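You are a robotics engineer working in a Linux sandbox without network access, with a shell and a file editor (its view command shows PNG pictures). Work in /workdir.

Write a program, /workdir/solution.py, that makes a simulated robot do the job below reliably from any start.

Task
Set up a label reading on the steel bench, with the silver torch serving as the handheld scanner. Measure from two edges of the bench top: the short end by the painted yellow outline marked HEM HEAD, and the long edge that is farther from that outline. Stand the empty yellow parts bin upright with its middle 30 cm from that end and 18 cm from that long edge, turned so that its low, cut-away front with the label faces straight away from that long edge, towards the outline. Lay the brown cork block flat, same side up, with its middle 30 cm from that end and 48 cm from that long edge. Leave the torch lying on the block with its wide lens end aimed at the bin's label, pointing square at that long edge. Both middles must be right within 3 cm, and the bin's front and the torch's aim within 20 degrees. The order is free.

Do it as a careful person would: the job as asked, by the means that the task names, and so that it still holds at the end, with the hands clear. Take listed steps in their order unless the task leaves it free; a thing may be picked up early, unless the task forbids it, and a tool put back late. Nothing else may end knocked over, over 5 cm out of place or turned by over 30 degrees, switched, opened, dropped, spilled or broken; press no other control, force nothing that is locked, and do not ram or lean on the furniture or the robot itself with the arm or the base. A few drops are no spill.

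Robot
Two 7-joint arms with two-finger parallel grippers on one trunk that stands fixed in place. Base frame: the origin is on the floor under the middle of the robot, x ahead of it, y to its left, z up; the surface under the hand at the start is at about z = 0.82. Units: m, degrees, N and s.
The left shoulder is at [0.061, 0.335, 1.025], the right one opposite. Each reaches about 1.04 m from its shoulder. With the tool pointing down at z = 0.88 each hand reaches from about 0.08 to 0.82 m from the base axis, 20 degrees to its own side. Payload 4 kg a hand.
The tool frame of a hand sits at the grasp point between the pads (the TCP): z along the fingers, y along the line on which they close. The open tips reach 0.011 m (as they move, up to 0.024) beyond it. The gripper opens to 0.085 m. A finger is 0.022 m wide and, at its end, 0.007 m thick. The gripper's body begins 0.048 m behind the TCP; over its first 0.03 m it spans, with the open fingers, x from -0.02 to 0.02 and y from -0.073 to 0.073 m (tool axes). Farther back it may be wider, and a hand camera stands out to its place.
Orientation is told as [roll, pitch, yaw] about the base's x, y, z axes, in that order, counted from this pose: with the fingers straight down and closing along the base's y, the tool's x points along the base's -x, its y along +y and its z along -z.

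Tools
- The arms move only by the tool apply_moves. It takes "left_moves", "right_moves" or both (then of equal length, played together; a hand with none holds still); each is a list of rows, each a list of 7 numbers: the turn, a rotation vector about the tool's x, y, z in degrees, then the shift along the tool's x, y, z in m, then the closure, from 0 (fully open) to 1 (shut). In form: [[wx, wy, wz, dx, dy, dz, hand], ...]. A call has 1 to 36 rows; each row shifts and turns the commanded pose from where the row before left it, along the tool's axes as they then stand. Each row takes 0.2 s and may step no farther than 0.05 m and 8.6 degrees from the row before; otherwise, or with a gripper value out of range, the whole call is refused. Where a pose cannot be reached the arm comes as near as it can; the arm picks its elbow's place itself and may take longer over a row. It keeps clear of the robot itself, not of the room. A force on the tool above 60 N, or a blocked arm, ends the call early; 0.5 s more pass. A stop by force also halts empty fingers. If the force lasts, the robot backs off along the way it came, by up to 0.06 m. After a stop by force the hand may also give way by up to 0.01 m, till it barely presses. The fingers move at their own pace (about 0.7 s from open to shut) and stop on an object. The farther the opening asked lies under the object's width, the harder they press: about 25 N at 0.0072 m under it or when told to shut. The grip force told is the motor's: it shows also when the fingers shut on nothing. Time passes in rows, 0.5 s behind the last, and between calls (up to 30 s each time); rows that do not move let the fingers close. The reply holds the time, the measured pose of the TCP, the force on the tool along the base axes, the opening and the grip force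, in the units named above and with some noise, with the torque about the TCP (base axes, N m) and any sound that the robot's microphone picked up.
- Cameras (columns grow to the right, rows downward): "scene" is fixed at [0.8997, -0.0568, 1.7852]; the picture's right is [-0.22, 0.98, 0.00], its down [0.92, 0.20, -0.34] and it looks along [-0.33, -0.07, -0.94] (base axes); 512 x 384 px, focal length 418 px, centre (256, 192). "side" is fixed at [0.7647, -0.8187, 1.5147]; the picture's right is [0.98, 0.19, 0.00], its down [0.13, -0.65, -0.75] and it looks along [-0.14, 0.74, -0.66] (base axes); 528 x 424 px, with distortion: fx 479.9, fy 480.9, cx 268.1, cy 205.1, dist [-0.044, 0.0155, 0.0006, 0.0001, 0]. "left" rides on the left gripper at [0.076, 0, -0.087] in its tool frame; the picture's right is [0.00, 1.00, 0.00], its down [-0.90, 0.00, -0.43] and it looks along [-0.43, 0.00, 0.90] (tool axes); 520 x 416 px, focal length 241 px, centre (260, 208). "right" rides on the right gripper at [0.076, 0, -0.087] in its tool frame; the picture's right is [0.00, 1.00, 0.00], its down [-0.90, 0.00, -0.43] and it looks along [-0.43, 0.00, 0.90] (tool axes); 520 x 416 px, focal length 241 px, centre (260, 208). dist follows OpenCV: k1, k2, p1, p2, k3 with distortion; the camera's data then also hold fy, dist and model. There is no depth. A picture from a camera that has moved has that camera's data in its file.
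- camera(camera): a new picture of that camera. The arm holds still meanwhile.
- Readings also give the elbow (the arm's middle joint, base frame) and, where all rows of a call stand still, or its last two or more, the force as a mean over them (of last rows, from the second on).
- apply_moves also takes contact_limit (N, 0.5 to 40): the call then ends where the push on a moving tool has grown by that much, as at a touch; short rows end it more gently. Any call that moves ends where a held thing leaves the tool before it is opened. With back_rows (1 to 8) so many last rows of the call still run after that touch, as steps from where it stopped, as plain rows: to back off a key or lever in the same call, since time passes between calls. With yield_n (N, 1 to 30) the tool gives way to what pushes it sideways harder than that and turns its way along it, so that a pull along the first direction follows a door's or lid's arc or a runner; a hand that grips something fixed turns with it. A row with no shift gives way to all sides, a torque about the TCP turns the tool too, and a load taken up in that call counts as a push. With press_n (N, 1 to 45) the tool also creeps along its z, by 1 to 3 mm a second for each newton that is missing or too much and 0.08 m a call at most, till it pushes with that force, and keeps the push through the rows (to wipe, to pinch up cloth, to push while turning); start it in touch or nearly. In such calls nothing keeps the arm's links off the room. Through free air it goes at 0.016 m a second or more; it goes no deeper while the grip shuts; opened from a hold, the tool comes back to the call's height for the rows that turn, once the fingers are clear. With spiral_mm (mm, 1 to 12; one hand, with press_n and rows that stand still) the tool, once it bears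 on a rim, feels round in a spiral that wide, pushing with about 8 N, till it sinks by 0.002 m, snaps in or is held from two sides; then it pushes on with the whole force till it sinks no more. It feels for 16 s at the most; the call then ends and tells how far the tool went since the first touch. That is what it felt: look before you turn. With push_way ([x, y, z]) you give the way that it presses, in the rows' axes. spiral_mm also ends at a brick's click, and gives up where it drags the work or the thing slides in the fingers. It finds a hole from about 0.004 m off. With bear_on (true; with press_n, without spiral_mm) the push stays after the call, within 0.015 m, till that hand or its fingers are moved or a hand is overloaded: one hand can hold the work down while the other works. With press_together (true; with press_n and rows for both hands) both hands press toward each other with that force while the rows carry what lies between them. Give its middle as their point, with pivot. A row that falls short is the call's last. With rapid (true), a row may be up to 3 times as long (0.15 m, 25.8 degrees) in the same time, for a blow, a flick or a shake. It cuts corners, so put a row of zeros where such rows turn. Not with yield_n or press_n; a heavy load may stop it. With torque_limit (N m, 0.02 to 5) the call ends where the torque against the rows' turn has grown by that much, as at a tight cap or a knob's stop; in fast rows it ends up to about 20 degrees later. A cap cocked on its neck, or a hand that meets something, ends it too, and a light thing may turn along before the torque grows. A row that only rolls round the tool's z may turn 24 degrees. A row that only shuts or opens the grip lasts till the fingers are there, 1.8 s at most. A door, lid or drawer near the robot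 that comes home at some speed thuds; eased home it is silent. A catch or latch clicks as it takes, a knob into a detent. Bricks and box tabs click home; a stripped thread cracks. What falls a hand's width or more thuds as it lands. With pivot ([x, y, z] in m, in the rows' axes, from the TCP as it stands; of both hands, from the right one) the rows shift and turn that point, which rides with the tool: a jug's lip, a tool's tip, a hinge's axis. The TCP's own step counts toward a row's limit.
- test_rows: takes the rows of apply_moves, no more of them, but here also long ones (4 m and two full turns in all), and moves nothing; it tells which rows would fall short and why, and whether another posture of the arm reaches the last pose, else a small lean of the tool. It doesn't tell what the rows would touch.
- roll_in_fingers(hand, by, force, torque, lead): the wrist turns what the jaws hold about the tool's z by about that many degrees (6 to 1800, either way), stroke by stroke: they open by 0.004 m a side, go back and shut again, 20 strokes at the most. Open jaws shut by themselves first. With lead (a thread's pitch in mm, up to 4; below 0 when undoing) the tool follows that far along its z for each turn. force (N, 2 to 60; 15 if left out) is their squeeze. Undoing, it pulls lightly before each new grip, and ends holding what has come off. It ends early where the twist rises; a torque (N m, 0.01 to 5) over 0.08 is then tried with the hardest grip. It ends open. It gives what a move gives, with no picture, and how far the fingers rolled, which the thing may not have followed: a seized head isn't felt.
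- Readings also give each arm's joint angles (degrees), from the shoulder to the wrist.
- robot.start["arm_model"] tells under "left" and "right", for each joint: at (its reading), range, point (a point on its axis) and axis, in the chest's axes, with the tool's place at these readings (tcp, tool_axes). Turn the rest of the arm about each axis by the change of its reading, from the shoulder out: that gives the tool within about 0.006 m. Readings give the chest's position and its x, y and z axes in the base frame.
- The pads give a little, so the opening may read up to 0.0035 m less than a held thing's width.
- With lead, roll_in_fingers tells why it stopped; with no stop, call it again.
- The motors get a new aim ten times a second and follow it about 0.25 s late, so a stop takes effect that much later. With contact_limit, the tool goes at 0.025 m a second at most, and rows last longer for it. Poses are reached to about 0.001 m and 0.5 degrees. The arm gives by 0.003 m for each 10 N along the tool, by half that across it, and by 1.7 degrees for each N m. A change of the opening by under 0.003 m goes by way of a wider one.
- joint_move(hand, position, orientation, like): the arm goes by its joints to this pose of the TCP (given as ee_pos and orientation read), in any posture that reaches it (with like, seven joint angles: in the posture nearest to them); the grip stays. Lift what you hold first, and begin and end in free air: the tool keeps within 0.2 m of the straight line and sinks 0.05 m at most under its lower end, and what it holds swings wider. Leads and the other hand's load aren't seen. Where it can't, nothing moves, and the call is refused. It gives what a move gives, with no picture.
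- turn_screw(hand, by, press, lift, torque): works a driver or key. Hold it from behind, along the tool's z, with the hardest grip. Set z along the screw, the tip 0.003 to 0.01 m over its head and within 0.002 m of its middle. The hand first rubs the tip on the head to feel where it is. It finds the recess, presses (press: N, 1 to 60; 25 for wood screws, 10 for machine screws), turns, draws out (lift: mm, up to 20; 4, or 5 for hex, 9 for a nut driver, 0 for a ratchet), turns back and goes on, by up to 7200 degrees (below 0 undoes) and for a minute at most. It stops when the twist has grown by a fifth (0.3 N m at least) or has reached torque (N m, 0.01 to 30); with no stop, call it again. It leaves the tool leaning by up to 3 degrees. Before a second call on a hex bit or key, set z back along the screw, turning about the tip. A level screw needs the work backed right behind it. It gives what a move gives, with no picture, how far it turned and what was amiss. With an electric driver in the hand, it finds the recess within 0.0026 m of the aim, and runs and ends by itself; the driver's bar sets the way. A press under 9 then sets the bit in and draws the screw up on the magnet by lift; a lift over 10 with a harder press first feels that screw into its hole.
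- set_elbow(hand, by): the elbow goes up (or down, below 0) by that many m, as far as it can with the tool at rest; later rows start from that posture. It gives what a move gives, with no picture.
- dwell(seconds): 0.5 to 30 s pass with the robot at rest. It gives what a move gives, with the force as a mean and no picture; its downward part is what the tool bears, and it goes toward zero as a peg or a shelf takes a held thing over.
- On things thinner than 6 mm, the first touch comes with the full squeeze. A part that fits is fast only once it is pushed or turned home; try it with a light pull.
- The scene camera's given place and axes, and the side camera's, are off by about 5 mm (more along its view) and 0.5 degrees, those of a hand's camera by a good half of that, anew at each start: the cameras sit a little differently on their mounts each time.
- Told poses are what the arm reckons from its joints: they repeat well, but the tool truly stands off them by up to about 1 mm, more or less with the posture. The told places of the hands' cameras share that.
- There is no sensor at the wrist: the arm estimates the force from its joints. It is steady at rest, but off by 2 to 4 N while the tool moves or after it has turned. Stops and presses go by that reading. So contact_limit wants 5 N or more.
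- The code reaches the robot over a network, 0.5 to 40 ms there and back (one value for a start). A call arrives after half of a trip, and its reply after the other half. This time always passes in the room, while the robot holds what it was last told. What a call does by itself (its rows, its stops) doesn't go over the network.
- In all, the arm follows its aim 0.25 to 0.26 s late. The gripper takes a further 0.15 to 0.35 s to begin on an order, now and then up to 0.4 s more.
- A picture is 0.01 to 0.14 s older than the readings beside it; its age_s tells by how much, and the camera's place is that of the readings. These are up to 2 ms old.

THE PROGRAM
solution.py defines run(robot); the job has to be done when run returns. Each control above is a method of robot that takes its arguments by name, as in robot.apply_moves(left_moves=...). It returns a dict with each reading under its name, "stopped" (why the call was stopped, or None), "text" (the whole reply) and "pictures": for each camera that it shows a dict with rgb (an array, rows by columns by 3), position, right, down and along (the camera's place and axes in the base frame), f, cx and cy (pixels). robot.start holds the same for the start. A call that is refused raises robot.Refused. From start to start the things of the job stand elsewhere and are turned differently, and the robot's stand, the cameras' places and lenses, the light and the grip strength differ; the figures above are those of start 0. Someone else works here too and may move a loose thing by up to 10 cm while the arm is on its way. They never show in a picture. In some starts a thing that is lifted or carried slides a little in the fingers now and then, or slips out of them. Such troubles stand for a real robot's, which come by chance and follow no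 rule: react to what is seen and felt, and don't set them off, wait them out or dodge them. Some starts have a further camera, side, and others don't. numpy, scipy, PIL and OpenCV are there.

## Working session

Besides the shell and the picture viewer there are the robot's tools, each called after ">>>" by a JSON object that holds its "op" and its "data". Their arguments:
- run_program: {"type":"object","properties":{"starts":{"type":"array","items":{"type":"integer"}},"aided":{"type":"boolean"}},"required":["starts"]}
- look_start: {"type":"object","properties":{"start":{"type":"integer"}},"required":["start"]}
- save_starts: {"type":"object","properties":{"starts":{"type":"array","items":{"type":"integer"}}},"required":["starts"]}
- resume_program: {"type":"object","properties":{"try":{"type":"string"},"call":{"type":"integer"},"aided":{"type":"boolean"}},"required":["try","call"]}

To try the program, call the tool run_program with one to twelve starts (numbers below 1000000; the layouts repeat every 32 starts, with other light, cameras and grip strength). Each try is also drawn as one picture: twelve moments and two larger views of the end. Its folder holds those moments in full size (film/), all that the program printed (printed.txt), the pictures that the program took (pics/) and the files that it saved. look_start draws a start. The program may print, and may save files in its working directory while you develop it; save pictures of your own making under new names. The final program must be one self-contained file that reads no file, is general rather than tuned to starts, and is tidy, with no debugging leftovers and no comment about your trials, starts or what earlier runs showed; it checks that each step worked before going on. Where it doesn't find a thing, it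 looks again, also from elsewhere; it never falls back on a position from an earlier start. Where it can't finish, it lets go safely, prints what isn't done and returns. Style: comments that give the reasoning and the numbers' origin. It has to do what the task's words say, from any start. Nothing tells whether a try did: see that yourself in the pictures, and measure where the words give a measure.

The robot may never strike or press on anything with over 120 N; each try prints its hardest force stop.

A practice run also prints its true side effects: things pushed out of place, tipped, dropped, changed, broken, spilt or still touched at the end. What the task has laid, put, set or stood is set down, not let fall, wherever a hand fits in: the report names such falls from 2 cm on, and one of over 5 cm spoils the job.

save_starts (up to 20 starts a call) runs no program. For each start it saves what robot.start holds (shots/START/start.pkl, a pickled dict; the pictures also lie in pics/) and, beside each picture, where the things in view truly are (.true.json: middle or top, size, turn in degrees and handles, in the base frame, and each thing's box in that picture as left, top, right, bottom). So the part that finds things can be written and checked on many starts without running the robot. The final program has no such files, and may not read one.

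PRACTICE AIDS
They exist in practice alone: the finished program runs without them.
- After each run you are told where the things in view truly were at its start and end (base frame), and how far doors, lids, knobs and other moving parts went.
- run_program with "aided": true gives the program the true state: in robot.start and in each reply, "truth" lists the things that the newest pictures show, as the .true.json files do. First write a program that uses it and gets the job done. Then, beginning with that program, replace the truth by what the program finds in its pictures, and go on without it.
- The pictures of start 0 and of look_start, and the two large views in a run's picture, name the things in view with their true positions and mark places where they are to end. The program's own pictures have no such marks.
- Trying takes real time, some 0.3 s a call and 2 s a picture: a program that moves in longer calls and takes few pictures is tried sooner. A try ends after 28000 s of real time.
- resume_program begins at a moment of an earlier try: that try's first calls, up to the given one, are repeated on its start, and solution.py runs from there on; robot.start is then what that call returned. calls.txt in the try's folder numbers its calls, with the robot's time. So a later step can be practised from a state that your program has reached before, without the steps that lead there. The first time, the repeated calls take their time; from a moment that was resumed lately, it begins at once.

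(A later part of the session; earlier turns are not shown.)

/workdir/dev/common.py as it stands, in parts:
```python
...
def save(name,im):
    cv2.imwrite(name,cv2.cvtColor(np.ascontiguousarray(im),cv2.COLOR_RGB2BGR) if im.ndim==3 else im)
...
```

>>> {"op": "run_program", "data": {"starts": [6400,6401,6402,6403,6404,6405,6406,6407,6408,6409,6410,6411]}}

```text
start 6400: the program ran to its end; ended at 244 s after 142 calls; force stops 0; side effects: none; picture: runs/028_start6400/film.png
truly, at the start (base frame, m): parts bin middle [0.778, 0.001, 0.882], turned 50.0 degrees; sanding block middle [0.757, -0.267, 0.835], turned -90.0 degrees; torch middle [0.582, -0.379, 0.842], turned 82.0 degrees; cross screwdriver middle [0.45, -0.54, 0.835], turned -90.0 degrees; 58 mm bevelled hem roller middle [0.71, -0.38, 0.845], turned -90.0 degrees; 50 mm bevelled hem roller middle [0.71, -0.453, 0.845], turned -90.0 degrees; roller rack middle [0.71, -0.49, 0.843], turned -90.0 degrees; 50 mm flat hem roller middle [0.71, -0.527, 0.845], turned -90.0 degrees
truly, at the end (base frame, m): parts bin middle [0.529, -0.001, 0.882], turned 90.0 degrees; sanding block middle [0.831, -0.004, 0.835], turned 179.0 degrees; torch middle [0.843, -0.007, 0.868], turned 177.0 degrees; cross screwdriver middle [0.45, -0.54, 0.835], turned -90.0 degrees; 50 mm flat hem roller middle [0.71, -0.527, 0.845], turned -90.0 degrees; 50 mm bevelled hem roller middle [0.71, -0.453, 0.845], turned -90.0 degrees; locating pin middle [0.71, -0.709, 0.868], turned -90.0 degrees; roller rack middle [0.71, -0.49, 0.843], turned -90.0 degrees; locating pin middle [0.71, -0.746, 0.868], turned -90.0 degrees; 58 mm bevelled hem roller middle [0.71, -0.38, 0.845], turned -90.0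 degrees
Looking again: the left hand was stopped: stopped in row 17 (left hand): the held thing left the tool; the commanded pose is now the measured one.
Looking again: the fingers do not hold the torch as they should.
The bin, the block and the torch are in place.

start 6401: the program ran to its end; ended at 120 s after 65 calls; force stops 0; side effects: none; picture: runs/028_start6401/film.png
truly, at the start (base frame, m): parts bin middle [0.679, 0.147, 0.882], turned 50.0 degrees; sanding block middle [0.689, -0.123, 0.835], turned -90.0 degrees; torch middle [0.488, -0.284, 0.842], turned 135.0 degrees; cross screwdriver middle [0.484, -0.5, 0.835], turned -90.0 degrees
truly, at the end (base frame, m): parts bin middle [0.474, -0.05, 0.882], turned 90.0 degrees; sanding block middle [0.781, -0.052, 0.835], turned 179.0 degrees; torch middle [0.79, -0.056, 0.871], turned 178.0 degrees; cross screwdriver middle [0.484, -0.5, 0.835], turned -90.0 degrees; 50 mm flat hem roller middle [0.66, -0.577, 0.845], turned -90.0 degrees; 50 mm bevelled hem roller middle [0.66, -0.503, 0.845], turned -90.0 degrees; roller rack middle [0.66, -0.54, 0.843], turned -90.0 degrees; 58 mm bevelled hem roller middle [0.66, -0.43, 0.845], turned -90.0 degrees; locating pin middle [0.66, -0.759, 0.868], turned -90.0 degrees
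The bin, the block and the torch are in place.

start 6402: the program ran to its end; ended at 177 s after 102 calls; force stops 0; side effects: none; picture: runs/028_start6402/film.png
truly, at the start (base frame, m): parts bin middle [0.729, 0.196, 0.882], turned 50.0 degrees; sanding block middle [0.743, -0.097, 0.835], turned -90.0 degrees; torch middle [0.595, -0.21, 0.842], turned -29.0 degrees; cross screwdriver middle [0.502, -0.45, 0.835], turned -90.0 degrees; 58 mm bevelled hem roller middle [0.66, -0.38, 0.845], turned -90.0 degrees
truly, at the end (base frame, m): parts bin middle [0.484, -0.004, 0.882], turned 90.0 degrees; sanding block middle [0.784, -0.004, 0.835], turned -180.0 degrees; torch middle [0.793, -0.004, 0.871], turned 180.0 degrees; cross screwdriver middle [0.502, -0.45, 0.835], turned -90.0 degrees; 50 mm flat hem roller middle [0.66, -0.527, 0.845], turned -90.0 degrees; 50 mm bevelled hem roller middle [0.66, -0.453, 0.845], turned -90.0 degrees; locating pin middle [0.66, -0.709, 0.868], turned -90.0 degrees; roller rack middle [0.66, -0.49, 0.843], turned -90.0 degrees; 58 mm bevelled hem roller middle [0.66, -0.38, 0.845], turned -90.0 degrees; pin block middle [0.66, -0.765, 0.837], turned -90.0 degrees
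The bin, the block and the torch are in place.

start 6403: the program ran to its end; ended at 115 s after 65 calls; force stops 0; side effects: none; picture: runs/028_start6403/film.png
truly, at the start (base frame, m): parts bin middle [0.68, 0.101, 0.882], turned 50.0 degrees; sanding block middle [0.708, -0.111, 0.835], turned -90.0 degrees; torch middle [0.569, -0.233, 0.842], turned 113.0 degrees; cross screwdriver middle [0.4, -0.383, 0.835], turned -90.0 degrees; 58 mm bevelled hem roller middle [0.66, -0.38, 0.845], turned -90.0 degrees
truly, at the end (base frame, m): parts bin middle [0.476, 0.0, 0.882], turned 90.0 degrees; sanding block middle [0.782, -0.001, 0.835], turned 180.0 degrees; torch middle [0.794, -0.001, 0.871], turned 179.0 degrees; 50 mm flat hem roller middle [0.66, -0.527, 0.845], turned -90.0 degrees; cross screwdriver middle [0.4, -0.383, 0.835], turned -90.0 degrees; 50 mm bevelled hem roller middle [0.66, -0.453, 0.845], turned -90.0 degrees; locating pin middle [0.66, -0.709, 0.868], turned -90.0 degrees; roller rack middle [0.66, -0.49, 0.843], turned -90.0 degrees; 58 mm bevelled hem roller middle [0.66, -0.38, 0.845], turned -90.0 degrees; pin block middle [0.66, -0.765, 0.837], turned -90.0 degrees
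The bin, the block and the torch are in place.

start 6404: the program ran to its end; ended at 286 s after 176 calls; force stops 0; side effects: none; picture: runs/028_start6404/film.png
truly, at the start (base frame, m): parts bin middle [0.626, 0.049, 0.882], turned 50.0 degrees; sanding block middle [0.73, -0.228, 0.835], turned -90.0 degrees; torch middle [0.502, -0.353, 0.842], turned 167.0 degrees; cross screwdriver middle [0.4, -0.51, 0.835], turned -90.0 degrees; 58 mm bevelled hem roller middle [0.66, -0.38, 0.845], turned -90.0 degrees
truly, at the end (base frame, m): parts bin middle [0.473, 0.002, 0.882], turned 90.0 degrees; sanding block middle [0.782, 0.002, 0.835], turned -180.0 degrees; torch middle [0.789, -0.001, 0.87], turned 178.0 degrees; cross screwdriver middle [0.4, -0.51, 0.835], turned -90.0 degrees; 50 mm flat hem roller middle [0.66, -0.527, 0.845], turned -90.0 degrees; 50 mm bevelled hem roller middle [0.66, -0.453, 0.845], turned -90.0 degrees; locating pin middle [0.66, -0.709, 0.868], turned -90.0 degrees; roller rack middle [0.66, -0.49, 0.843], turned -90.0 degrees; locating pin middle [0.66, -0.746, 0.868], turned -90.0 degrees; 58 mm bevelled hem roller middle [0.66, -0.38, 0.845], turned -90.0 degrees; locating pin middle [0.66, -0.784, 0.868], turned -90.0 degrees; pin block middle [0.66, -0.765, 0.837], turned -90.0 degrees
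Looking again: the fingers do not hold the torch as they should.
Looking again: the right hand was stopped: stopped in row 9 (right hand): the held thing left the tool; the commanded pose is now the measured one.
Looking again: the right hand was stopped: stopped in row 5 (right hand): the held thing left the tool; the commanded pose is now the measured one.
Looking again: the fingers do not hold the torch as they should.
Looking again: the right hand was stopped: stopped in row 11 (right hand): the held thing left the tool; the commanded pose is now the measured one.
The bin, the block and the torch are in place.

start 6405: the program ran to its end; ended at 175 s after 104 calls; force stops 0; side effects: none; picture: runs/028_start6405/film.png
truly, at the start (base frame, m): parts bin middle [0.715, 0.095, 0.882], turned 50.0 degrees; sanding block middle [0.716, -0.237, 0.835], turned -90.0 degrees; torch middle [0.564, -0.238, 0.842], turned 12.0 degrees; cross screwdriver middle [0.45, -0.418, 0.835], turned -90.0 degrees; 58 mm bevelled hem roller middle [0.71, -0.38, 0.845], turned -90.0 degrees
truly, at the end (base frame, m): parts bin middle [0.528, 0.001, 0.882], turned 91.0 degrees; sanding block middle [0.835, 0.001, 0.835], turned 179.0 degrees; torch middle [0.84, 0.005, 0.871], turned 179.0 degrees; cross screwdriver middle [0.45, -0.418, 0.835], turned -90.0 degrees; 50 mm flat hem roller middle [0.71, -0.527, 0.845], turned -90.0 degrees; 50 mm bevelled hem roller middle [0.71, -0.453, 0.845], turned -90.0 degrees; locating pin middle [0.71, -0.709, 0.868], turned -90.0 degrees; roller rack middle [0.71, -0.49, 0.843], turned -90.0 degrees; 58 mm bevelled hem roller middle [0.71, -0.38, 0.845], turned -90.0 degrees
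The bin, the block and the torch are in place.

start 6406: the program ran to its end; ended at 189 s after 108 calls; force stops 0; side effects: none; picture: runs/028_start6406/film.png
truly, at the start (base frame, m): parts bin middle [0.789, 0.083, 0.882], turned 50.0 degrees; sanding block middle [0.818, -0.302, 0.835], turned -90.0 degrees; torch middle [0.668, -0.314, 0.842], turned 20.0 degrees; cross screwdriver middle [0.518, -0.5, 0.835], turned -90.0 degrees; 58 mm bevelled hem roller middle [0.71, -0.43, 0.845], turned -90.0 degrees; 50 mm bevelled hem roller middle [0.71, -0.503, 0.845], turned -90.0 degrees; roller rack middle [0.71, -0.54, 0.843], turned -90.0 degrees; 50 mm flat hem roller middle [0.71, -0.577, 0.845], turned -90.0 degrees
truly, at the end (base frame, m): parts bin middle [0.526, -0.049, 0.882], turned 91.0 degrees; sanding block middle [0.831, -0.05, 0.835], turned 179.0 degrees; torch middle [0.838, -0.05, 0.871], turned 179.0 degrees; cross screwdriver middle [0.518, -0.5, 0.835], turned -90.0 degrees; 50 mm flat hem roller middle [0.71, -0.577, 0.845], turned -90.0 degrees; 50 mm bevelled hem roller middle [0.71, -0.503, 0.845], turned -90.0 degrees; roller rack middle [0.71, -0.54, 0.843], turned -90.0 degrees; 58 mm bevelled hem roller middle [0.71, -0.43, 0.845], turned -90.0 degrees; locating pin middle [0.71, -0.759, 0.868], turned -90.0 degrees
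The bin, the block and the torch are in place.

start 6407: the program ran to its end; ended at 138 s after 81 calls; force stops 0; side effects: none; picture: runs/028_start6407/film.png
truly, at the start (base frame, m): parts bin middle [0.71, 0.11, 0.882], turned 50.0 degrees; sanding block middle [0.752, -0.242, 0.835], turned -90.0 degrees; torch middle [0.553, -0.282, 0.842], turned -115.0 degrees; cross screwdriver middle [0.507, -0.5, 0.835], turned -90.0 degrees; 58 mm bevelled hem roller middle [0.71, -0.43, 0.845], turned -90.0 degrees; 50 mm bevelled hem roller middle [0.71, -0.503, 0.845], turned -90.0 degrees; roller rack middle [0.71, -0.54, 0.843], turned -90.0 degrees; 50 mm flat hem roller middle [0.71, -0.577, 0.845], turned -90.0 degrees
truly, at the end (base frame, m): parts bin middle [0.523, -0.05, 0.882], turned 90.0 degrees; sanding block middle [0.825, -0.051, 0.835], turned -180.0 degrees; torch middle [0.837, -0.054, 0.871], turned 179.0 degrees; cross screwdriver middle [0.507, -0.5, 0.835], turned -90.0 degrees; 50 mm flat hem roller middle [0.71, -0.577, 0.845], turned -90.0 degrees; 50 mm bevelled hem roller middle [0.71, -0.503, 0.845], turned -90.0 degrees; roller rack middle [0.71, -0.54, 0.843], turned -90.0 degrees; 58 mm bevelled hem roller middle [0.71, -0.43, 0.845], turned -90.0 degrees; locating pin middle [0.71, -0.759, 0.868], turned -90.0 degrees
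The bin, the block and the torch are in place.

start 6408: the program ran to its end; ended at 139 s after 89 calls; force stops 0; side effects: none; picture: runs/028_start6408/film.png
truly, at the start (base frame, m): parts bin middle [0.651, 0.015, 0.882], turned 50.0 degrees; sanding block middle [0.562, -0.188, 0.835], turned -90.0 degrees; torch middle [0.455, -0.265, 0.842], turned 87.0 degrees; cross screwdriver middle [0.4, -0.489, 0.835], turned -90.0 degrees; 58 mm bevelled hem roller middle [0.66, -0.38, 0.845], turned -90.0 degrees; 50 mm bevelled hem roller middle [0.66, -0.453, 0.845], turned -90.0 degrees; roller rack middle [0.66, -0.49, 0.843], turned -90.0 degrees; 50 mm flat hem roller middle [0.66, -0.527, 0.845], turned -90.0 degrees
truly, at the end (base frame, m): parts bin middle [0.471, -0.004, 0.882], turned 90.0 degrees; sanding block middle [0.778, -0.005, 0.835], turned 0.0 degrees; torch middle [0.791, -0.007, 0.871], turned 179.0 degrees; cross screwdriver middle [0.4, -0.489, 0.835], turned -90.0 degrees; 50 mm flat hem roller middle [0.66, -0.527, 0.845], turned -90.0 degrees; 50 mm bevelled hem roller middle [0.66, -0.453, 0.845], turned -90.0 degrees; locating pin middle [0.66, -0.709, 0.868], turned -90.0 degrees; roller rack middle [0.66, -0.49, 0.843], turned -90.0 degrees; locating pin middle [0.66, -0.746, 0.868], turned -90.0 degrees; 58 mm bevelled hem roller middle [0.66, -0.38, 0.845], turned -90.0 degrees; locating pin middle [0.66, -0.784, 0.868], turned -90.0 degrees; pin block middle [0.66, -0.765, 0.837], turned -90.0 degrees
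The bin, the block and the torch are in place.

start 6409: the program ran to its end; ended at 211 s after 125 calls; force stops 0; side effects: none; picture: runs/028_start6409/film.png
truly, at the start (base frame, m): parts bin middle [0.641, 0.178, 0.882], turned 50.0 degrees; sanding block middle [0.632, -0.06, 0.835], turned -90.0 degrees; torch middle [0.451, -0.084, 0.842], turned 135.0 degrees; cross screwdriver middle [0.4, -0.474, 0.835], turned -90.0 degrees; 58 mm bevelled hem roller middle [0.66, -0.33, 0.845], turned -90.0 degrees; 50 mm bevelled hem roller middle [0.66, -0.403, 0.845], turned -90.0 degrees; roller rack middle [0.66, -0.44, 0.843], turned -90.0 degrees
truly, at the end (base frame, m): parts bin middle [0.476, 0.046, 0.882], turned 90.0 degrees; sanding block middle [0.785, 0.046, 0.835], turned -179.0 degrees; torch middle [0.794, 0.046, 0.871], turned 180.0 degrees; cross screwdriver middle [0.4, -0.474, 0.835], turned -90.0 degrees; locating pin middle [0.66, -0.659, 0.868], turned -90.0 degrees; 50 mm flat hem roller middle [0.66, -0.477, 0.845], turned -90.0 degrees; 50 mm bevelled hem roller middle [0.66, -0.403, 0.845], turned -90.0 degrees; roller rack middle [0.66, -0.44, 0.843], turned -90.0 degrees; pin block middle [0.66, -0.715, 0.837], turned -90.0 degrees; 58 mm bevelled hem roller middle [0.66, -0.33, 0.845], turned -90.0 degrees
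Looking again: the left hand was stopped: stopped in row 22 (left hand): the held thing left the tool; the commanded pose is now the measured one.
The bin, the block and the torch are in place.

start 6410: the program ran to its end; ended at 174 s after 101 calls; force stops 0; side effects: none; picture: runs/028_start6410/film.png
truly, at the start (base frame, m): parts bin middle [0.738, 0.11, 0.882], turned 50.0 degrees; sanding block middle [0.776, -0.135, 0.835], turned -90.0 degrees; torch middle [0.603, -0.321, 0.842], turned -71.0 degrees; cross screwdriver middle [0.525, -0.5, 0.835], turned -90.0 degrees; 58 mm bevelled hem roller middle [0.71, -0.43, 0.845], turned -90.0 degrees; 50 mm bevelled hem roller middle [0.71, -0.503, 0.845], turned -90.0 degrees; roller rack middle [0.71, -0.54, 0.843], turned -90.0 degrees; 50 mm flat hem roller middle [0.71, -0.577, 0.845], turned -90.0 degrees
truly, at the end (base frame, m): parts bin middle [0.53, -0.053, 0.882], turned 90.0 degrees; sanding block middle [0.831, -0.054, 0.835], turned -176.0 degrees; torch middle [0.838, -0.05, 0.871], turned 179.0 degrees; cross screwdriver middle [0.525, -0.5, 0.835], turned -90.0 degrees; 50 mm flat hem roller middle [0.71, -0.577, 0.845], turned -90.0 degrees; 50 mm bevelled hem roller middle [0.71, -0.503, 0.845], turned -90.0 degrees; roller rack middle [0.71, -0.54, 0.843], turned -90.0 degrees; 58 mm bevelled hem roller middle [0.71, -0.43, 0.845], turned -90.0 degrees; locating pin middle [0.71, -0.759, 0.868], turned -90.0 degrees
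The bin, the block and the torch are in place.

start 6411: the program ran to its end; ended at 128 s after 81 calls; force stops 0; side effects: none; picture: runs/028_start6411/film.png
truly, at the start (base frame, m): parts bin middle [0.634, 0.202, 0.882], turned 50.0 degrees; sanding block middle [0.734, -0.119, 0.835], turned -90.0 degrees; torch middle [0.521, -0.237, 0.842], turned 86.0 degrees; cross screwdriver middle [0.417, -0.45, 0.835], turned -90.0 degrees; 58 mm bevelled hem roller middle [0.61, -0.38, 0.845], turned -90.0 degrees; 50 mm bevelled hem roller middle [0.61, -0.453, 0.845], turned -90.0 degrees
truly, at the end (base frame, m): parts bin middle [0.44, -0.004, 0.882], turned 90.0 degrees; sanding block middle [0.735, -0.004, 0.835], turned 179.0 degrees; torch middle [0.751, -0.004, 0.871], turned -180.0 degrees; 50 mm flat hem roller middle [0.61, -0.527, 0.845], turned -90.0 degrees; cross screwdriver middle [0.417, -0.45, 0.835], turned -90.0 degrees; 50 mm bevelled hem roller middle [0.61, -0.453, 0.845], turned -90.0 degrees; locating pin middle [0.61, -0.709, 0.868], turned -90.0 degrees; roller rack middle [0.61, -0.49, 0.843], turned -90.0 degrees; 58 mm bevelled hem roller middle [0.61, -0.38, 0.845], turned -90.0 degrees; pin block middle [0.61, -0.765, 0.837], turned -90.0 degrees
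The bin, the block and the torch are in place.
```

```bash
cd /workdir; cat > dev/ends.py <<'E'
import sys,glob
from PIL import Image, ImageDraw
ds=sorted(sum([glob.glob('/workdir/runs/%s_*'%a) for a in sys.argv[1:]],[]))
W=Image.new('RGB',(450*4,338*((len(ds)+3)//4)))
for i,d in enumerate(ds):
    im=Image.open(sorted(glob.glob(d+'/pics/*_scene.png'))[-1]).convert('RGB').resize((450,338))
    ImageDraw.Draw(im).text((4,4),d.split('/')[-1],fill=(0,255,0))
    W.paste(im,(450*(i%4),338*(i//4)))
W.save('/tmp/ends.png')
E
python3 dev/ends.py 028
```

```text
(no output)
```

View /tmp/ends.png

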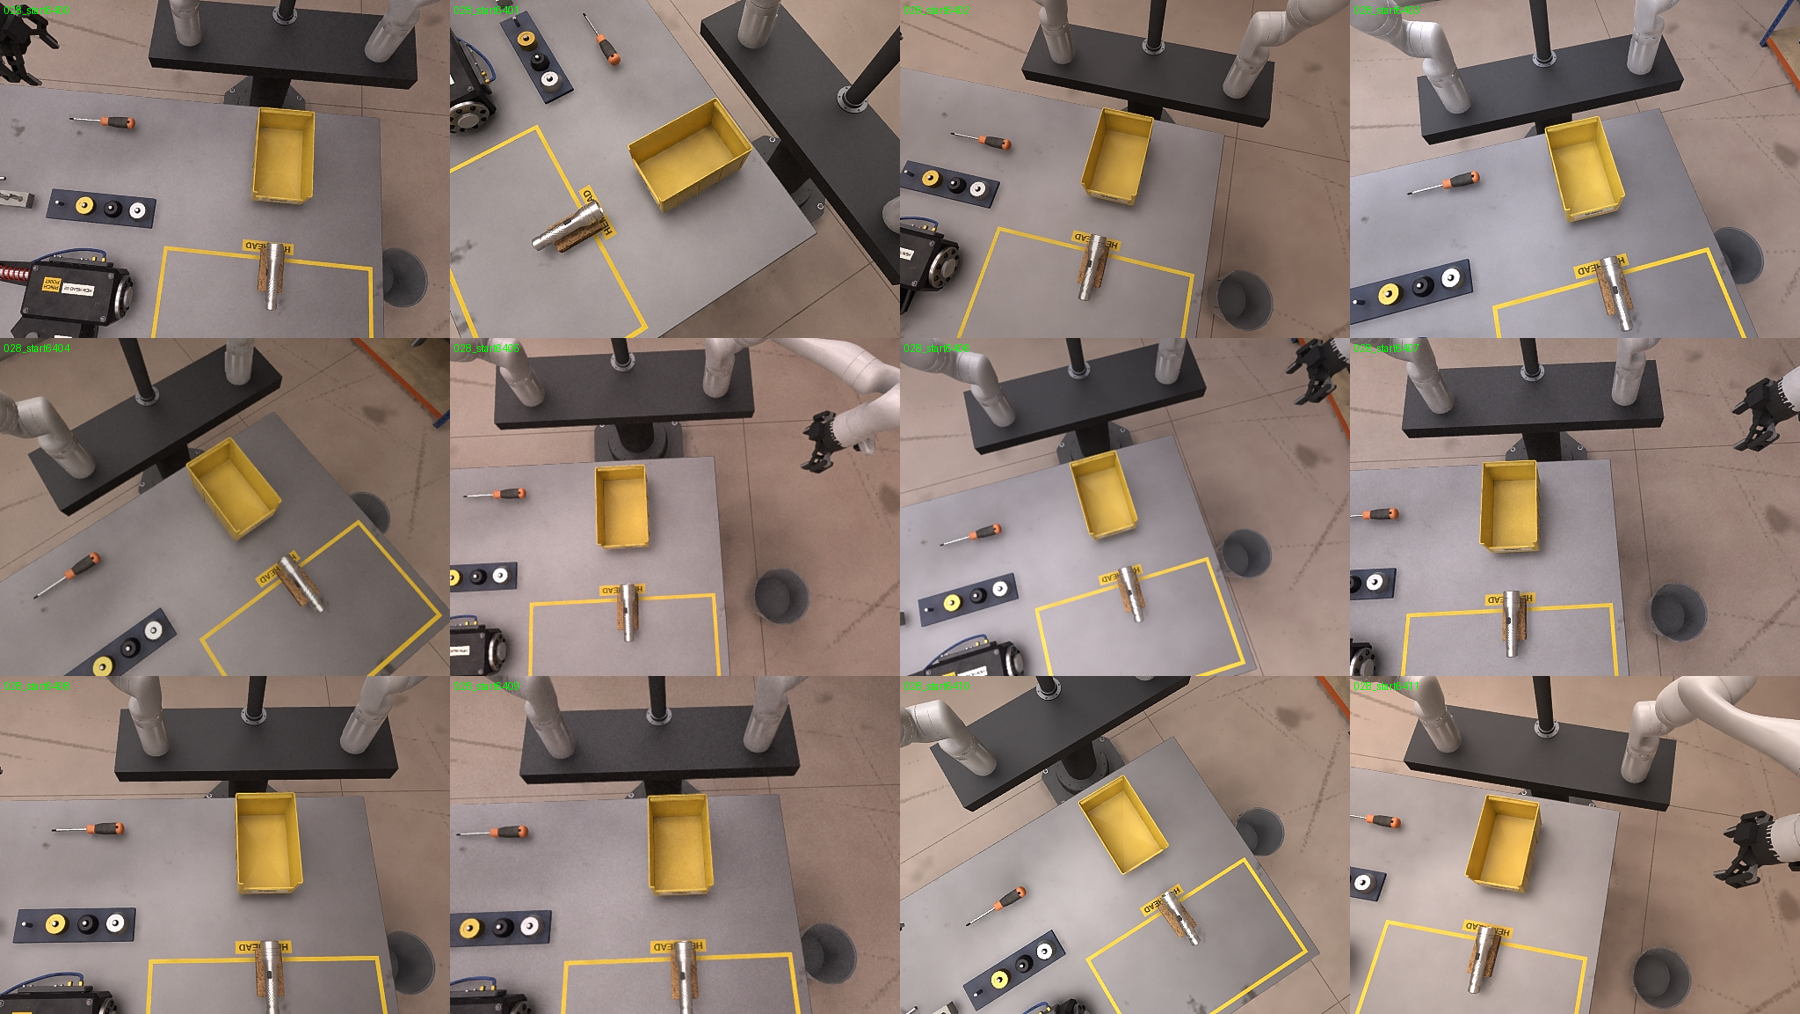

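>>> {"op": "run_program", "data": {"starts": [6412,6413,6414,6415,6416,6417,6418,6419,6420,6421]}}

```text
start 6412: the program ran to its end; ended at 192 s after 118 calls; force stops 0; side effects: none; picture: runs/029_start6412/film.png
truly, at the start (base frame, m): parts bin middle [0.666, -0.01, 0.882], turned 50.0 degrees; sanding block middle [0.723, -0.283, 0.835], turned -90.0 degrees; torch middle [0.534, -0.265, 0.842], turned 43.0 degrees; cross screwdriver middle [0.45, -0.53, 0.835], turned -90.0 degrees; 58 mm bevelled hem roller middle [0.71, -0.43, 0.845], turned -90.0 degrees; 50 mm bevelled hem roller middle [0.71, -0.503, 0.845], turned -90.0 degrees; roller rack middle [0.71, -0.54, 0.843], turned -90.0 degrees; 50 mm flat hem roller middle [0.71, -0.577, 0.845], turned -90.0 degrees
truly, at the end (base frame, m): parts bin middle [0.526, -0.052, 0.882], turned 90.0 degrees; sanding block middle [0.83, -0.056, 0.835], turned 179.0 degrees; torch middle [0.84, -0.057, 0.871], turned 179.0 degrees; cross screwdriver middle [0.45, -0.53, 0.835], turned -90.0 degrees; 50 mm flat hem roller middle [0.71, -0.577, 0.845], turned -90.0 degrees; 50 mm bevelled hem roller middle [0.71, -0.503, 0.845], turned -90.0 degrees; roller rack middle [0.71, -0.54, 0.843], turned -90.0 degrees; 58 mm bevelled hem roller middle [0.71, -0.43, 0.845], turned -90.0 degrees; locating pin middle [0.71, -0.759, 0.868], turned -90.0 degrees
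The bin, the block and the torch are in place.

start 6413: the program ran to its end; ended at 238 s after 150 calls; force stops 0; side effects: none; picture: runs/029_start6413/film.png
truly, at the start (base frame, m): parts bin middle [0.734, 0.081, 0.882], turned 50.0 degrees; sanding block middle [0.814, -0.308, 0.835], turned -90.0 degrees; torch middle [0.535, -0.226, 0.842], turned 76.0 degrees; cross screwdriver middle [0.45, -0.569, 0.835], turned -90.0 degrees; 58 mm bevelled hem roller middle [0.71, -0.43, 0.845], turned -90.0 degrees; 50 mm bevelled hem roller middle [0.71, -0.503, 0.845], turned -90.0 degrees
truly, at the end (base frame, m): parts bin middle [0.526, -0.05, 0.882], turned 90.0 degrees; sanding block middle [0.827, -0.053, 0.835], turned -1.0 degrees; torch middle [0.834, -0.052, 0.871], turned 179.0 degrees; cross screwdriver middle [0.45, -0.569, 0.835], turned -90.0 degrees; 50 mm flat hem roller middle [0.71, -0.577, 0.845], turned -90.0 degrees; 50 mm bevelled hem roller middle [0.71, -0.503, 0.845], turned -90.0 degrees; roller rack middle [0.71, -0.54, 0.843], turned -90.0 degrees; 58 mm bevelled hem roller middle [0.71, -0.43, 0.845], turned -90.0 degrees; locating pin middle [0.71, -0.759, 0.868], turned -90.0 degrees
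The bin, the block and the torch are in place.

start 6414: the program ran to its end; ended at 162 s after 91 calls; force stops 0; side effects: none; picture: runs/029_start6414/film.png
truly, at the start (base frame, m): parts bin middle [0.652, 0.113, 0.882], turned 50.0 degrees; sanding block middle [0.695, -0.2, 0.835], turned -90.0 degrees; torch middle [0.461, -0.256, 0.842], turned -145.0 degrees; 58 mm bevelled hem roller middle [0.66, -0.33, 0.845], turned -90.0 degrees; cross screwdriver middle [0.4, -0.451, 0.835], turned -90.0 degrees; 50 mm bevelled hem roller middle [0.66, -0.403, 0.845], turned -90.0 degrees; roller rack middle [0.66, -0.44, 0.843], turned -90.0 degrees; 50 mm flat hem roller middle [0.66, -0.477, 0.845], turned -90.0 degrees
truly, at the end (base frame, m): parts bin middle [0.474, 0.045, 0.882], turned 90.0 degrees; sanding block middle [0.778, 0.047, 0.835], turned 179.0 degrees; torch middle [0.786, 0.047, 0.871], turned 179.0 degrees; cross screwdriver middle [0.4, -0.451, 0.835], turned -90.0 degrees; locating pin middle [0.66, -0.659, 0.868], turned -90.0 degrees; 50 mm flat hem roller middle [0.66, -0.477, 0.845], turned -90.0 degrees; locating pin middle [0.66, -0.696, 0.868], turned -90.0 degrees; locating pin middle [0.66, -0.734, 0.868], turned -90.0 degrees; 50 mm bevelled hem roller middle [0.66, -0.403, 0.845], turned -90.0 degrees; roller rack middle [0.66, -0.44, 0.843], turned -90.0 degrees; pin block middle [0.66, -0.715, 0.837], turned -90.0 degrees; locating pin middle [0.604, -0.775, 0.826], turned -176.0 degrees; 58 mm bevelled hem roller middle [0.66, -0.33, 0.845], turned -90.0 degrees
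The bin, the block and the torch are in place.

start 6415: the program ran to its end; ended at 108 s after 65 calls; force stops 0; side effects: none; picture: runs/029_start6415/film.png
truly, at the start (base frame, m): parts bin middle [0.669, 0.074, 0.882], turned 50.0 degrees; sanding block middle [0.62, -0.247, 0.835], turned -90.0 degrees; torch middle [0.497, -0.365, 0.842], turned 115.0 degrees; cross screwdriver middle [0.45, -0.588, 0.835], turned -90.0 degrees; 58 mm bevelled hem roller middle [0.71, -0.43, 0.845], turned -90.0 degrees; 50 mm bevelled hem roller middle [0.71, -0.503, 0.845], turned -90.0 degrees; roller rack middle [0.71, -0.54, 0.843], turned -90.0 degrees; 50 mm flat hem roller middle [0.71, -0.577, 0.845], turned -90.0 degrees
truly, at the end (base frame, m): parts bin middle [0.521, -0.046, 0.882], turned 90.0 degrees; sanding block middle [0.829, -0.047, 0.835], turned -179.0 degrees; torch middle [0.839, -0.049, 0.871], turned 179.0 degrees; cross screwdriver middle [0.45, -0.588, 0.835], turned -90.0 degrees; 50 mm flat hem roller middle [0.71, -0.577, 0.845], turned -90.0 degrees; 50 mm bevelled hem roller middle [0.71, -0.503, 0.845], turned -90.0 degrees; roller rack middle [0.71, -0.54, 0.843], turned -90.0 degrees; 58 mm bevelled hem roller middle [0.71, -0.43, 0.845], turned -90.0 degrees; locating pin middle [0.71, -0.759, 0.868], turned -90.0 degrees
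The bin, the block and the torch are in place.

start 6416: the program ran to its end; ended at 169 s after 98 calls; force stops 0; side effects: none; picture: runs/029_start6416/film.png
truly, at the start (base frame, m): parts bin middle [0.714, 0.162, 0.882], turned 50.0 degrees; sanding block middle [0.816, -0.202, 0.835], turned -90.0 degrees; torch middle [0.581, -0.205, 0.842], turned -117.0 degrees; cross screwdriver middle [0.499, -0.45, 0.835], turned -90.0 degrees; 58 mm bevelled hem roller middle [0.71, -0.38, 0.845], turned -90.0 degrees; 50 mm bevelled hem roller middle [0.71, -0.453, 0.845], turned -90.0 degrees; roller rack middle [0.71, -0.49, 0.843], turned -90.0 degrees; 50 mm flat hem roller middle [0.71, -0.527, 0.845], turned -90.0 degrees
truly, at the end (base frame, m): parts bin middle [0.527, 0.001, 0.882], turned 90.0 degrees; sanding block middle [0.83, -0.002, 0.835], turned 179.0 degrees; torch middle [0.839, -0.004, 0.871], turned 178.0 degrees; cross screwdriver middle [0.499, -0.45, 0.835], turned -90.0 degrees; 50 mm flat hem roller middle [0.71, -0.527, 0.845], turned -90.0 degrees; 50 mm bevelled hem roller middle [0.71, -0.453, 0.845], turned -90.0 degrees; locating pin middle [0.71, -0.709, 0.868], turned -90.0 degrees; roller rack middle [0.71, -0.49, 0.843], turned -90.0 degrees; 58 mm bevelled hem roller middle [0.71, -0.38, 0.845], turned -90.0 degrees
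Looking again: the block is not under the fingertips.
The bin, the block and the torch are in place.

start 6417: the program ran to its end; ended at 146 s after 84 calls; force stops 0; side effects: none; picture: runs/029_start6417/film.png
truly, at the start (base frame, m): parts bin middle [0.657, 0.153, 0.882], turned 50.0 degrees; sanding block middle [0.606, -0.16, 0.835], turned -90.0 degrees; torch middle [0.5, -0.21, 0.842], turned 72.0 degrees; cross screwdriver middle [0.4, -0.389, 0.835], turned -90.0 degrees; 58 mm bevelled hem roller middle [0.66, -0.38, 0.845], turned -90.0 degrees; 50 mm bevelled hem roller middle [0.66, -0.453, 0.845], turned -90.0 degrees; roller rack middle [0.66, -0.49, 0.843], turned -90.0 degrees; 50 mm flat hem roller middle [0.66, -0.527, 0.845], turned -90.0 degrees
truly, at the end (base frame, m): parts bin middle [0.474, 0.002, 0.882], turned 90.0 degrees; sanding block middle [0.782, -0.003, 0.835], turned 0.0 degrees; torch middle [0.79, 0.0, 0.871], turned 179.0 degrees; cross screwdriver middle [0.4, -0.389, 0.835], turned -90.0 degrees; 50 mm flat hem roller middle [0.66, -0.527, 0.845], turned -90.0 degrees; 50 mm bevelled hem roller middle [0.66, -0.453, 0.845], turned -90.0 degrees; locating pin middle [0.66, -0.709, 0.868], turned -90.0 degrees; roller rack middle [0.66, -0.49, 0.843], turned -90.0 degrees; 58 mm bevelled hem roller middle [0.66, -0.38, 0.845], turned -90.0 degrees; pin block middle [0.66, -0.765, 0.837], turned -90.0 degrees
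The bin, the block and the torch are in place.

start 6418: the program ran to its end; ended at 205 s after 129 calls; force stops 0; side effects: none; picture: runs/029_start6418/film.png
truly, at the start (base frame, m): parts bin middle [0.615, 0.048, 0.882], turned 50.0 degrees; sanding block middle [0.627, -0.257, 0.835], turned -90.0 degrees; torch middle [0.503, -0.197, 0.842], turned 53.0 degrees; cross screwdriver middle [0.4, -0.413, 0.835], turned -90.0 degrees; 58 mm bevelled hem roller middle [0.66, -0.38, 0.845], turned -90.0 degrees; 50 mm bevelled hem roller middle [0.66, -0.453, 0.845], turned -90.0 degrees; roller rack middle [0.66, -0.49, 0.843], turned -90.0 degrees; 50 mm flat hem roller middle [0.66, -0.527, 0.845], turned -90.0 degrees
truly, at the end (base frame, m): parts bin middle [0.476, 0.006, 0.882], turned 90.0 degrees; sanding block middle [0.782, 0.005, 0.835], turned 0.0 degrees; torch middle [0.788, 0.005, 0.871], turned 180.0 degrees; cross screwdriver middle [0.4, -0.413, 0.835], turned -90.0 degrees; 50 mm flat hem roller middle [0.66, -0.527, 0.845], turned -90.0 degrees; 50 mm bevelled hem roller middle [0.66, -0.453, 0.845], turned -90.0 degrees; locating pin middle [0.66, -0.709, 0.868], turned -90.0 degrees; roller rack middle [0.66, -0.49, 0.843], turned -90.0 degrees; 58 mm bevelled hem roller middle [0.66, -0.38, 0.845], turned -90.0 degrees; pin block middle [0.66, -0.765, 0.837], turned -90.0 degrees
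Looking again: the fingers do not hold the torch as they should.
The bin, the block and the torch are in place.

start 6419: the program ran to its end; ended at 154 s after 85 calls; force stops 0; side effects: none; picture: runs/029_start6419/film.png
truly, at the start (base frame, m): parts bin middle [0.613, 0.203, 0.882], turned 50.0 degrees; sanding block middle [0.68, -0.037, 0.835], turned -90.0 degrees; torch middle [0.515, -0.205, 0.842], turned -71.0 degrees; cross screwdriver middle [0.4, -0.446, 0.835], turned -90.0 degrees; 58 mm bevelled hem roller middle [0.66, -0.33, 0.845], turned -90.0 degrees; 50 mm bevelled hem roller middle [0.66, -0.403, 0.845], turned -90.0 degrees; roller rack middle [0.66, -0.44, 0.843], turned -90.0 degrees; 50 mm flat hem roller middle [0.66, -0.477, 0.845], turned -90.0 degrees
truly, at the end (base frame, m): parts bin middle [0.475, 0.046, 0.882], turned 90.0 degrees; sanding block middle [0.773, 0.05, 0.835], turned -174.0 degrees; torch middle [0.784, 0.05, 0.865], turned -180.0 degrees; cross screwdriver middle [0.4, -0.446, 0.835], turned -90.0 degrees; locating pin middle [0.66, -0.659, 0.868], turned -90.0 degrees; 50 mm flat hem roller middle [0.66, -0.477, 0.845], turned -90.0 degrees; 50 mm bevelled hem roller middle [0.66, -0.403, 0.845], turned -90.0 degrees; roller rack middle [0.66, -0.44, 0.843], turned -90.0 degrees; pin block middle [0.66, -0.715, 0.837], turned -90.0 degrees; 58 mm bevelled hem roller middle [0.66, -0.33, 0.845], turned -90.0 degrees
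Looking again: the right hand was stopped: stopped in row 4 (right hand): the held thing left the tool; the commanded pose is now the measured one.
The bin, the block and the torch are in place.

start 6420: the program ran to its end; ended at 152 s after 86 calls; force stops 0; side effects: none; picture: runs/029_start6420/film.png
truly, at the start (base frame, m): parts bin middle [0.67, 0.103, 0.882], turned 50.0 degrees; sanding block middle [0.609, -0.242, 0.835], turned -90.0 degrees; torch middle [0.519, -0.253, 0.842], turned 79.0 degrees; cross screwdriver middle [0.45, -0.452, 0.835], turned -90.0 degrees; 58 mm bevelled hem roller middle [0.71, -0.33, 0.845], turned -90.0 degrees
truly, at the end (base frame, m): parts bin middle [0.527, 0.046, 0.882], turned 89.0 degrees; sanding block middle [0.832, 0.044, 0.835], turned -179.0 degrees; torch middle [0.844, 0.042, 0.871], turned 179.0 degrees; cross screwdriver middle [0.45, -0.452, 0.835], turned -90.0 degrees; locating pin middle [0.71, -0.659, 0.868], turned -90.0 degrees; 50 mm flat hem roller middle [0.71, -0.477, 0.845], turned -90.0 degrees; 50 mm bevelled hem roller middle [0.71, -0.403, 0.845], turned -90.0 degrees; roller rack middle [0.71, -0.44, 0.843], turned -90.0 degrees; pin block middle [0.71, -0.715, 0.837], turned -90.0 degrees
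The bin, the block and the torch are in place.

start 6421: the program ran to its end; ended at 170 s after 104 calls; force stops 0; side effects: none; picture: runs/029_start6421/film.png
truly, at the start (base frame, m): parts bin middle [0.563, 0.136, 0.882], turned 50.0 degrees; sanding block middle [0.567, -0.097, 0.835], turned -90.0 degrees; torch middle [0.398, -0.087, 0.842], turned -156.0 degrees; 58 mm bevelled hem roller middle [0.61, -0.33, 0.845], turned -90.0 degrees; cross screwdriver middle [0.35, -0.46, 0.835], turned -90.0 degrees; 50 mm bevelled hem roller middle [0.61, -0.403, 0.845], turned -90.0 degrees; roller rack middle [0.61, -0.44, 0.843], turned -90.0 degrees; 50 mm flat hem roller middle [0.61, -0.477, 0.845], turned -90.0 degrees
truly, at the end (base frame, m): parts bin middle [0.437, 0.046, 0.882], turned 90.0 degrees; sanding block middle [0.736, 0.046, 0.835], turned -1.0 degrees; torch middle [0.744, 0.046, 0.871], turned 180.0 degrees; locating pin middle [0.61, -0.659, 0.868], turned -90.0 degrees; 50 mm flat hem roller middle [0.61, -0.477, 0.845], turned -90.0 degrees; cross screwdriver middle [0.35, -0.46, 0.835], turned -90.0 degrees; 50 mm bevelled hem roller middle [0.61, -0.403, 0.845], turned -90.0 degrees; roller rack middle [0.61, -0.44, 0.843], turned -90.0 degrees; pin block middle [0.61, -0.715, 0.837], turned -90.0 degrees; 58 mm bevelled hem roller middle [0.61, -0.33, 0.845], turned -90.0 degrees
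The bin, the block and the torch are in place.
```

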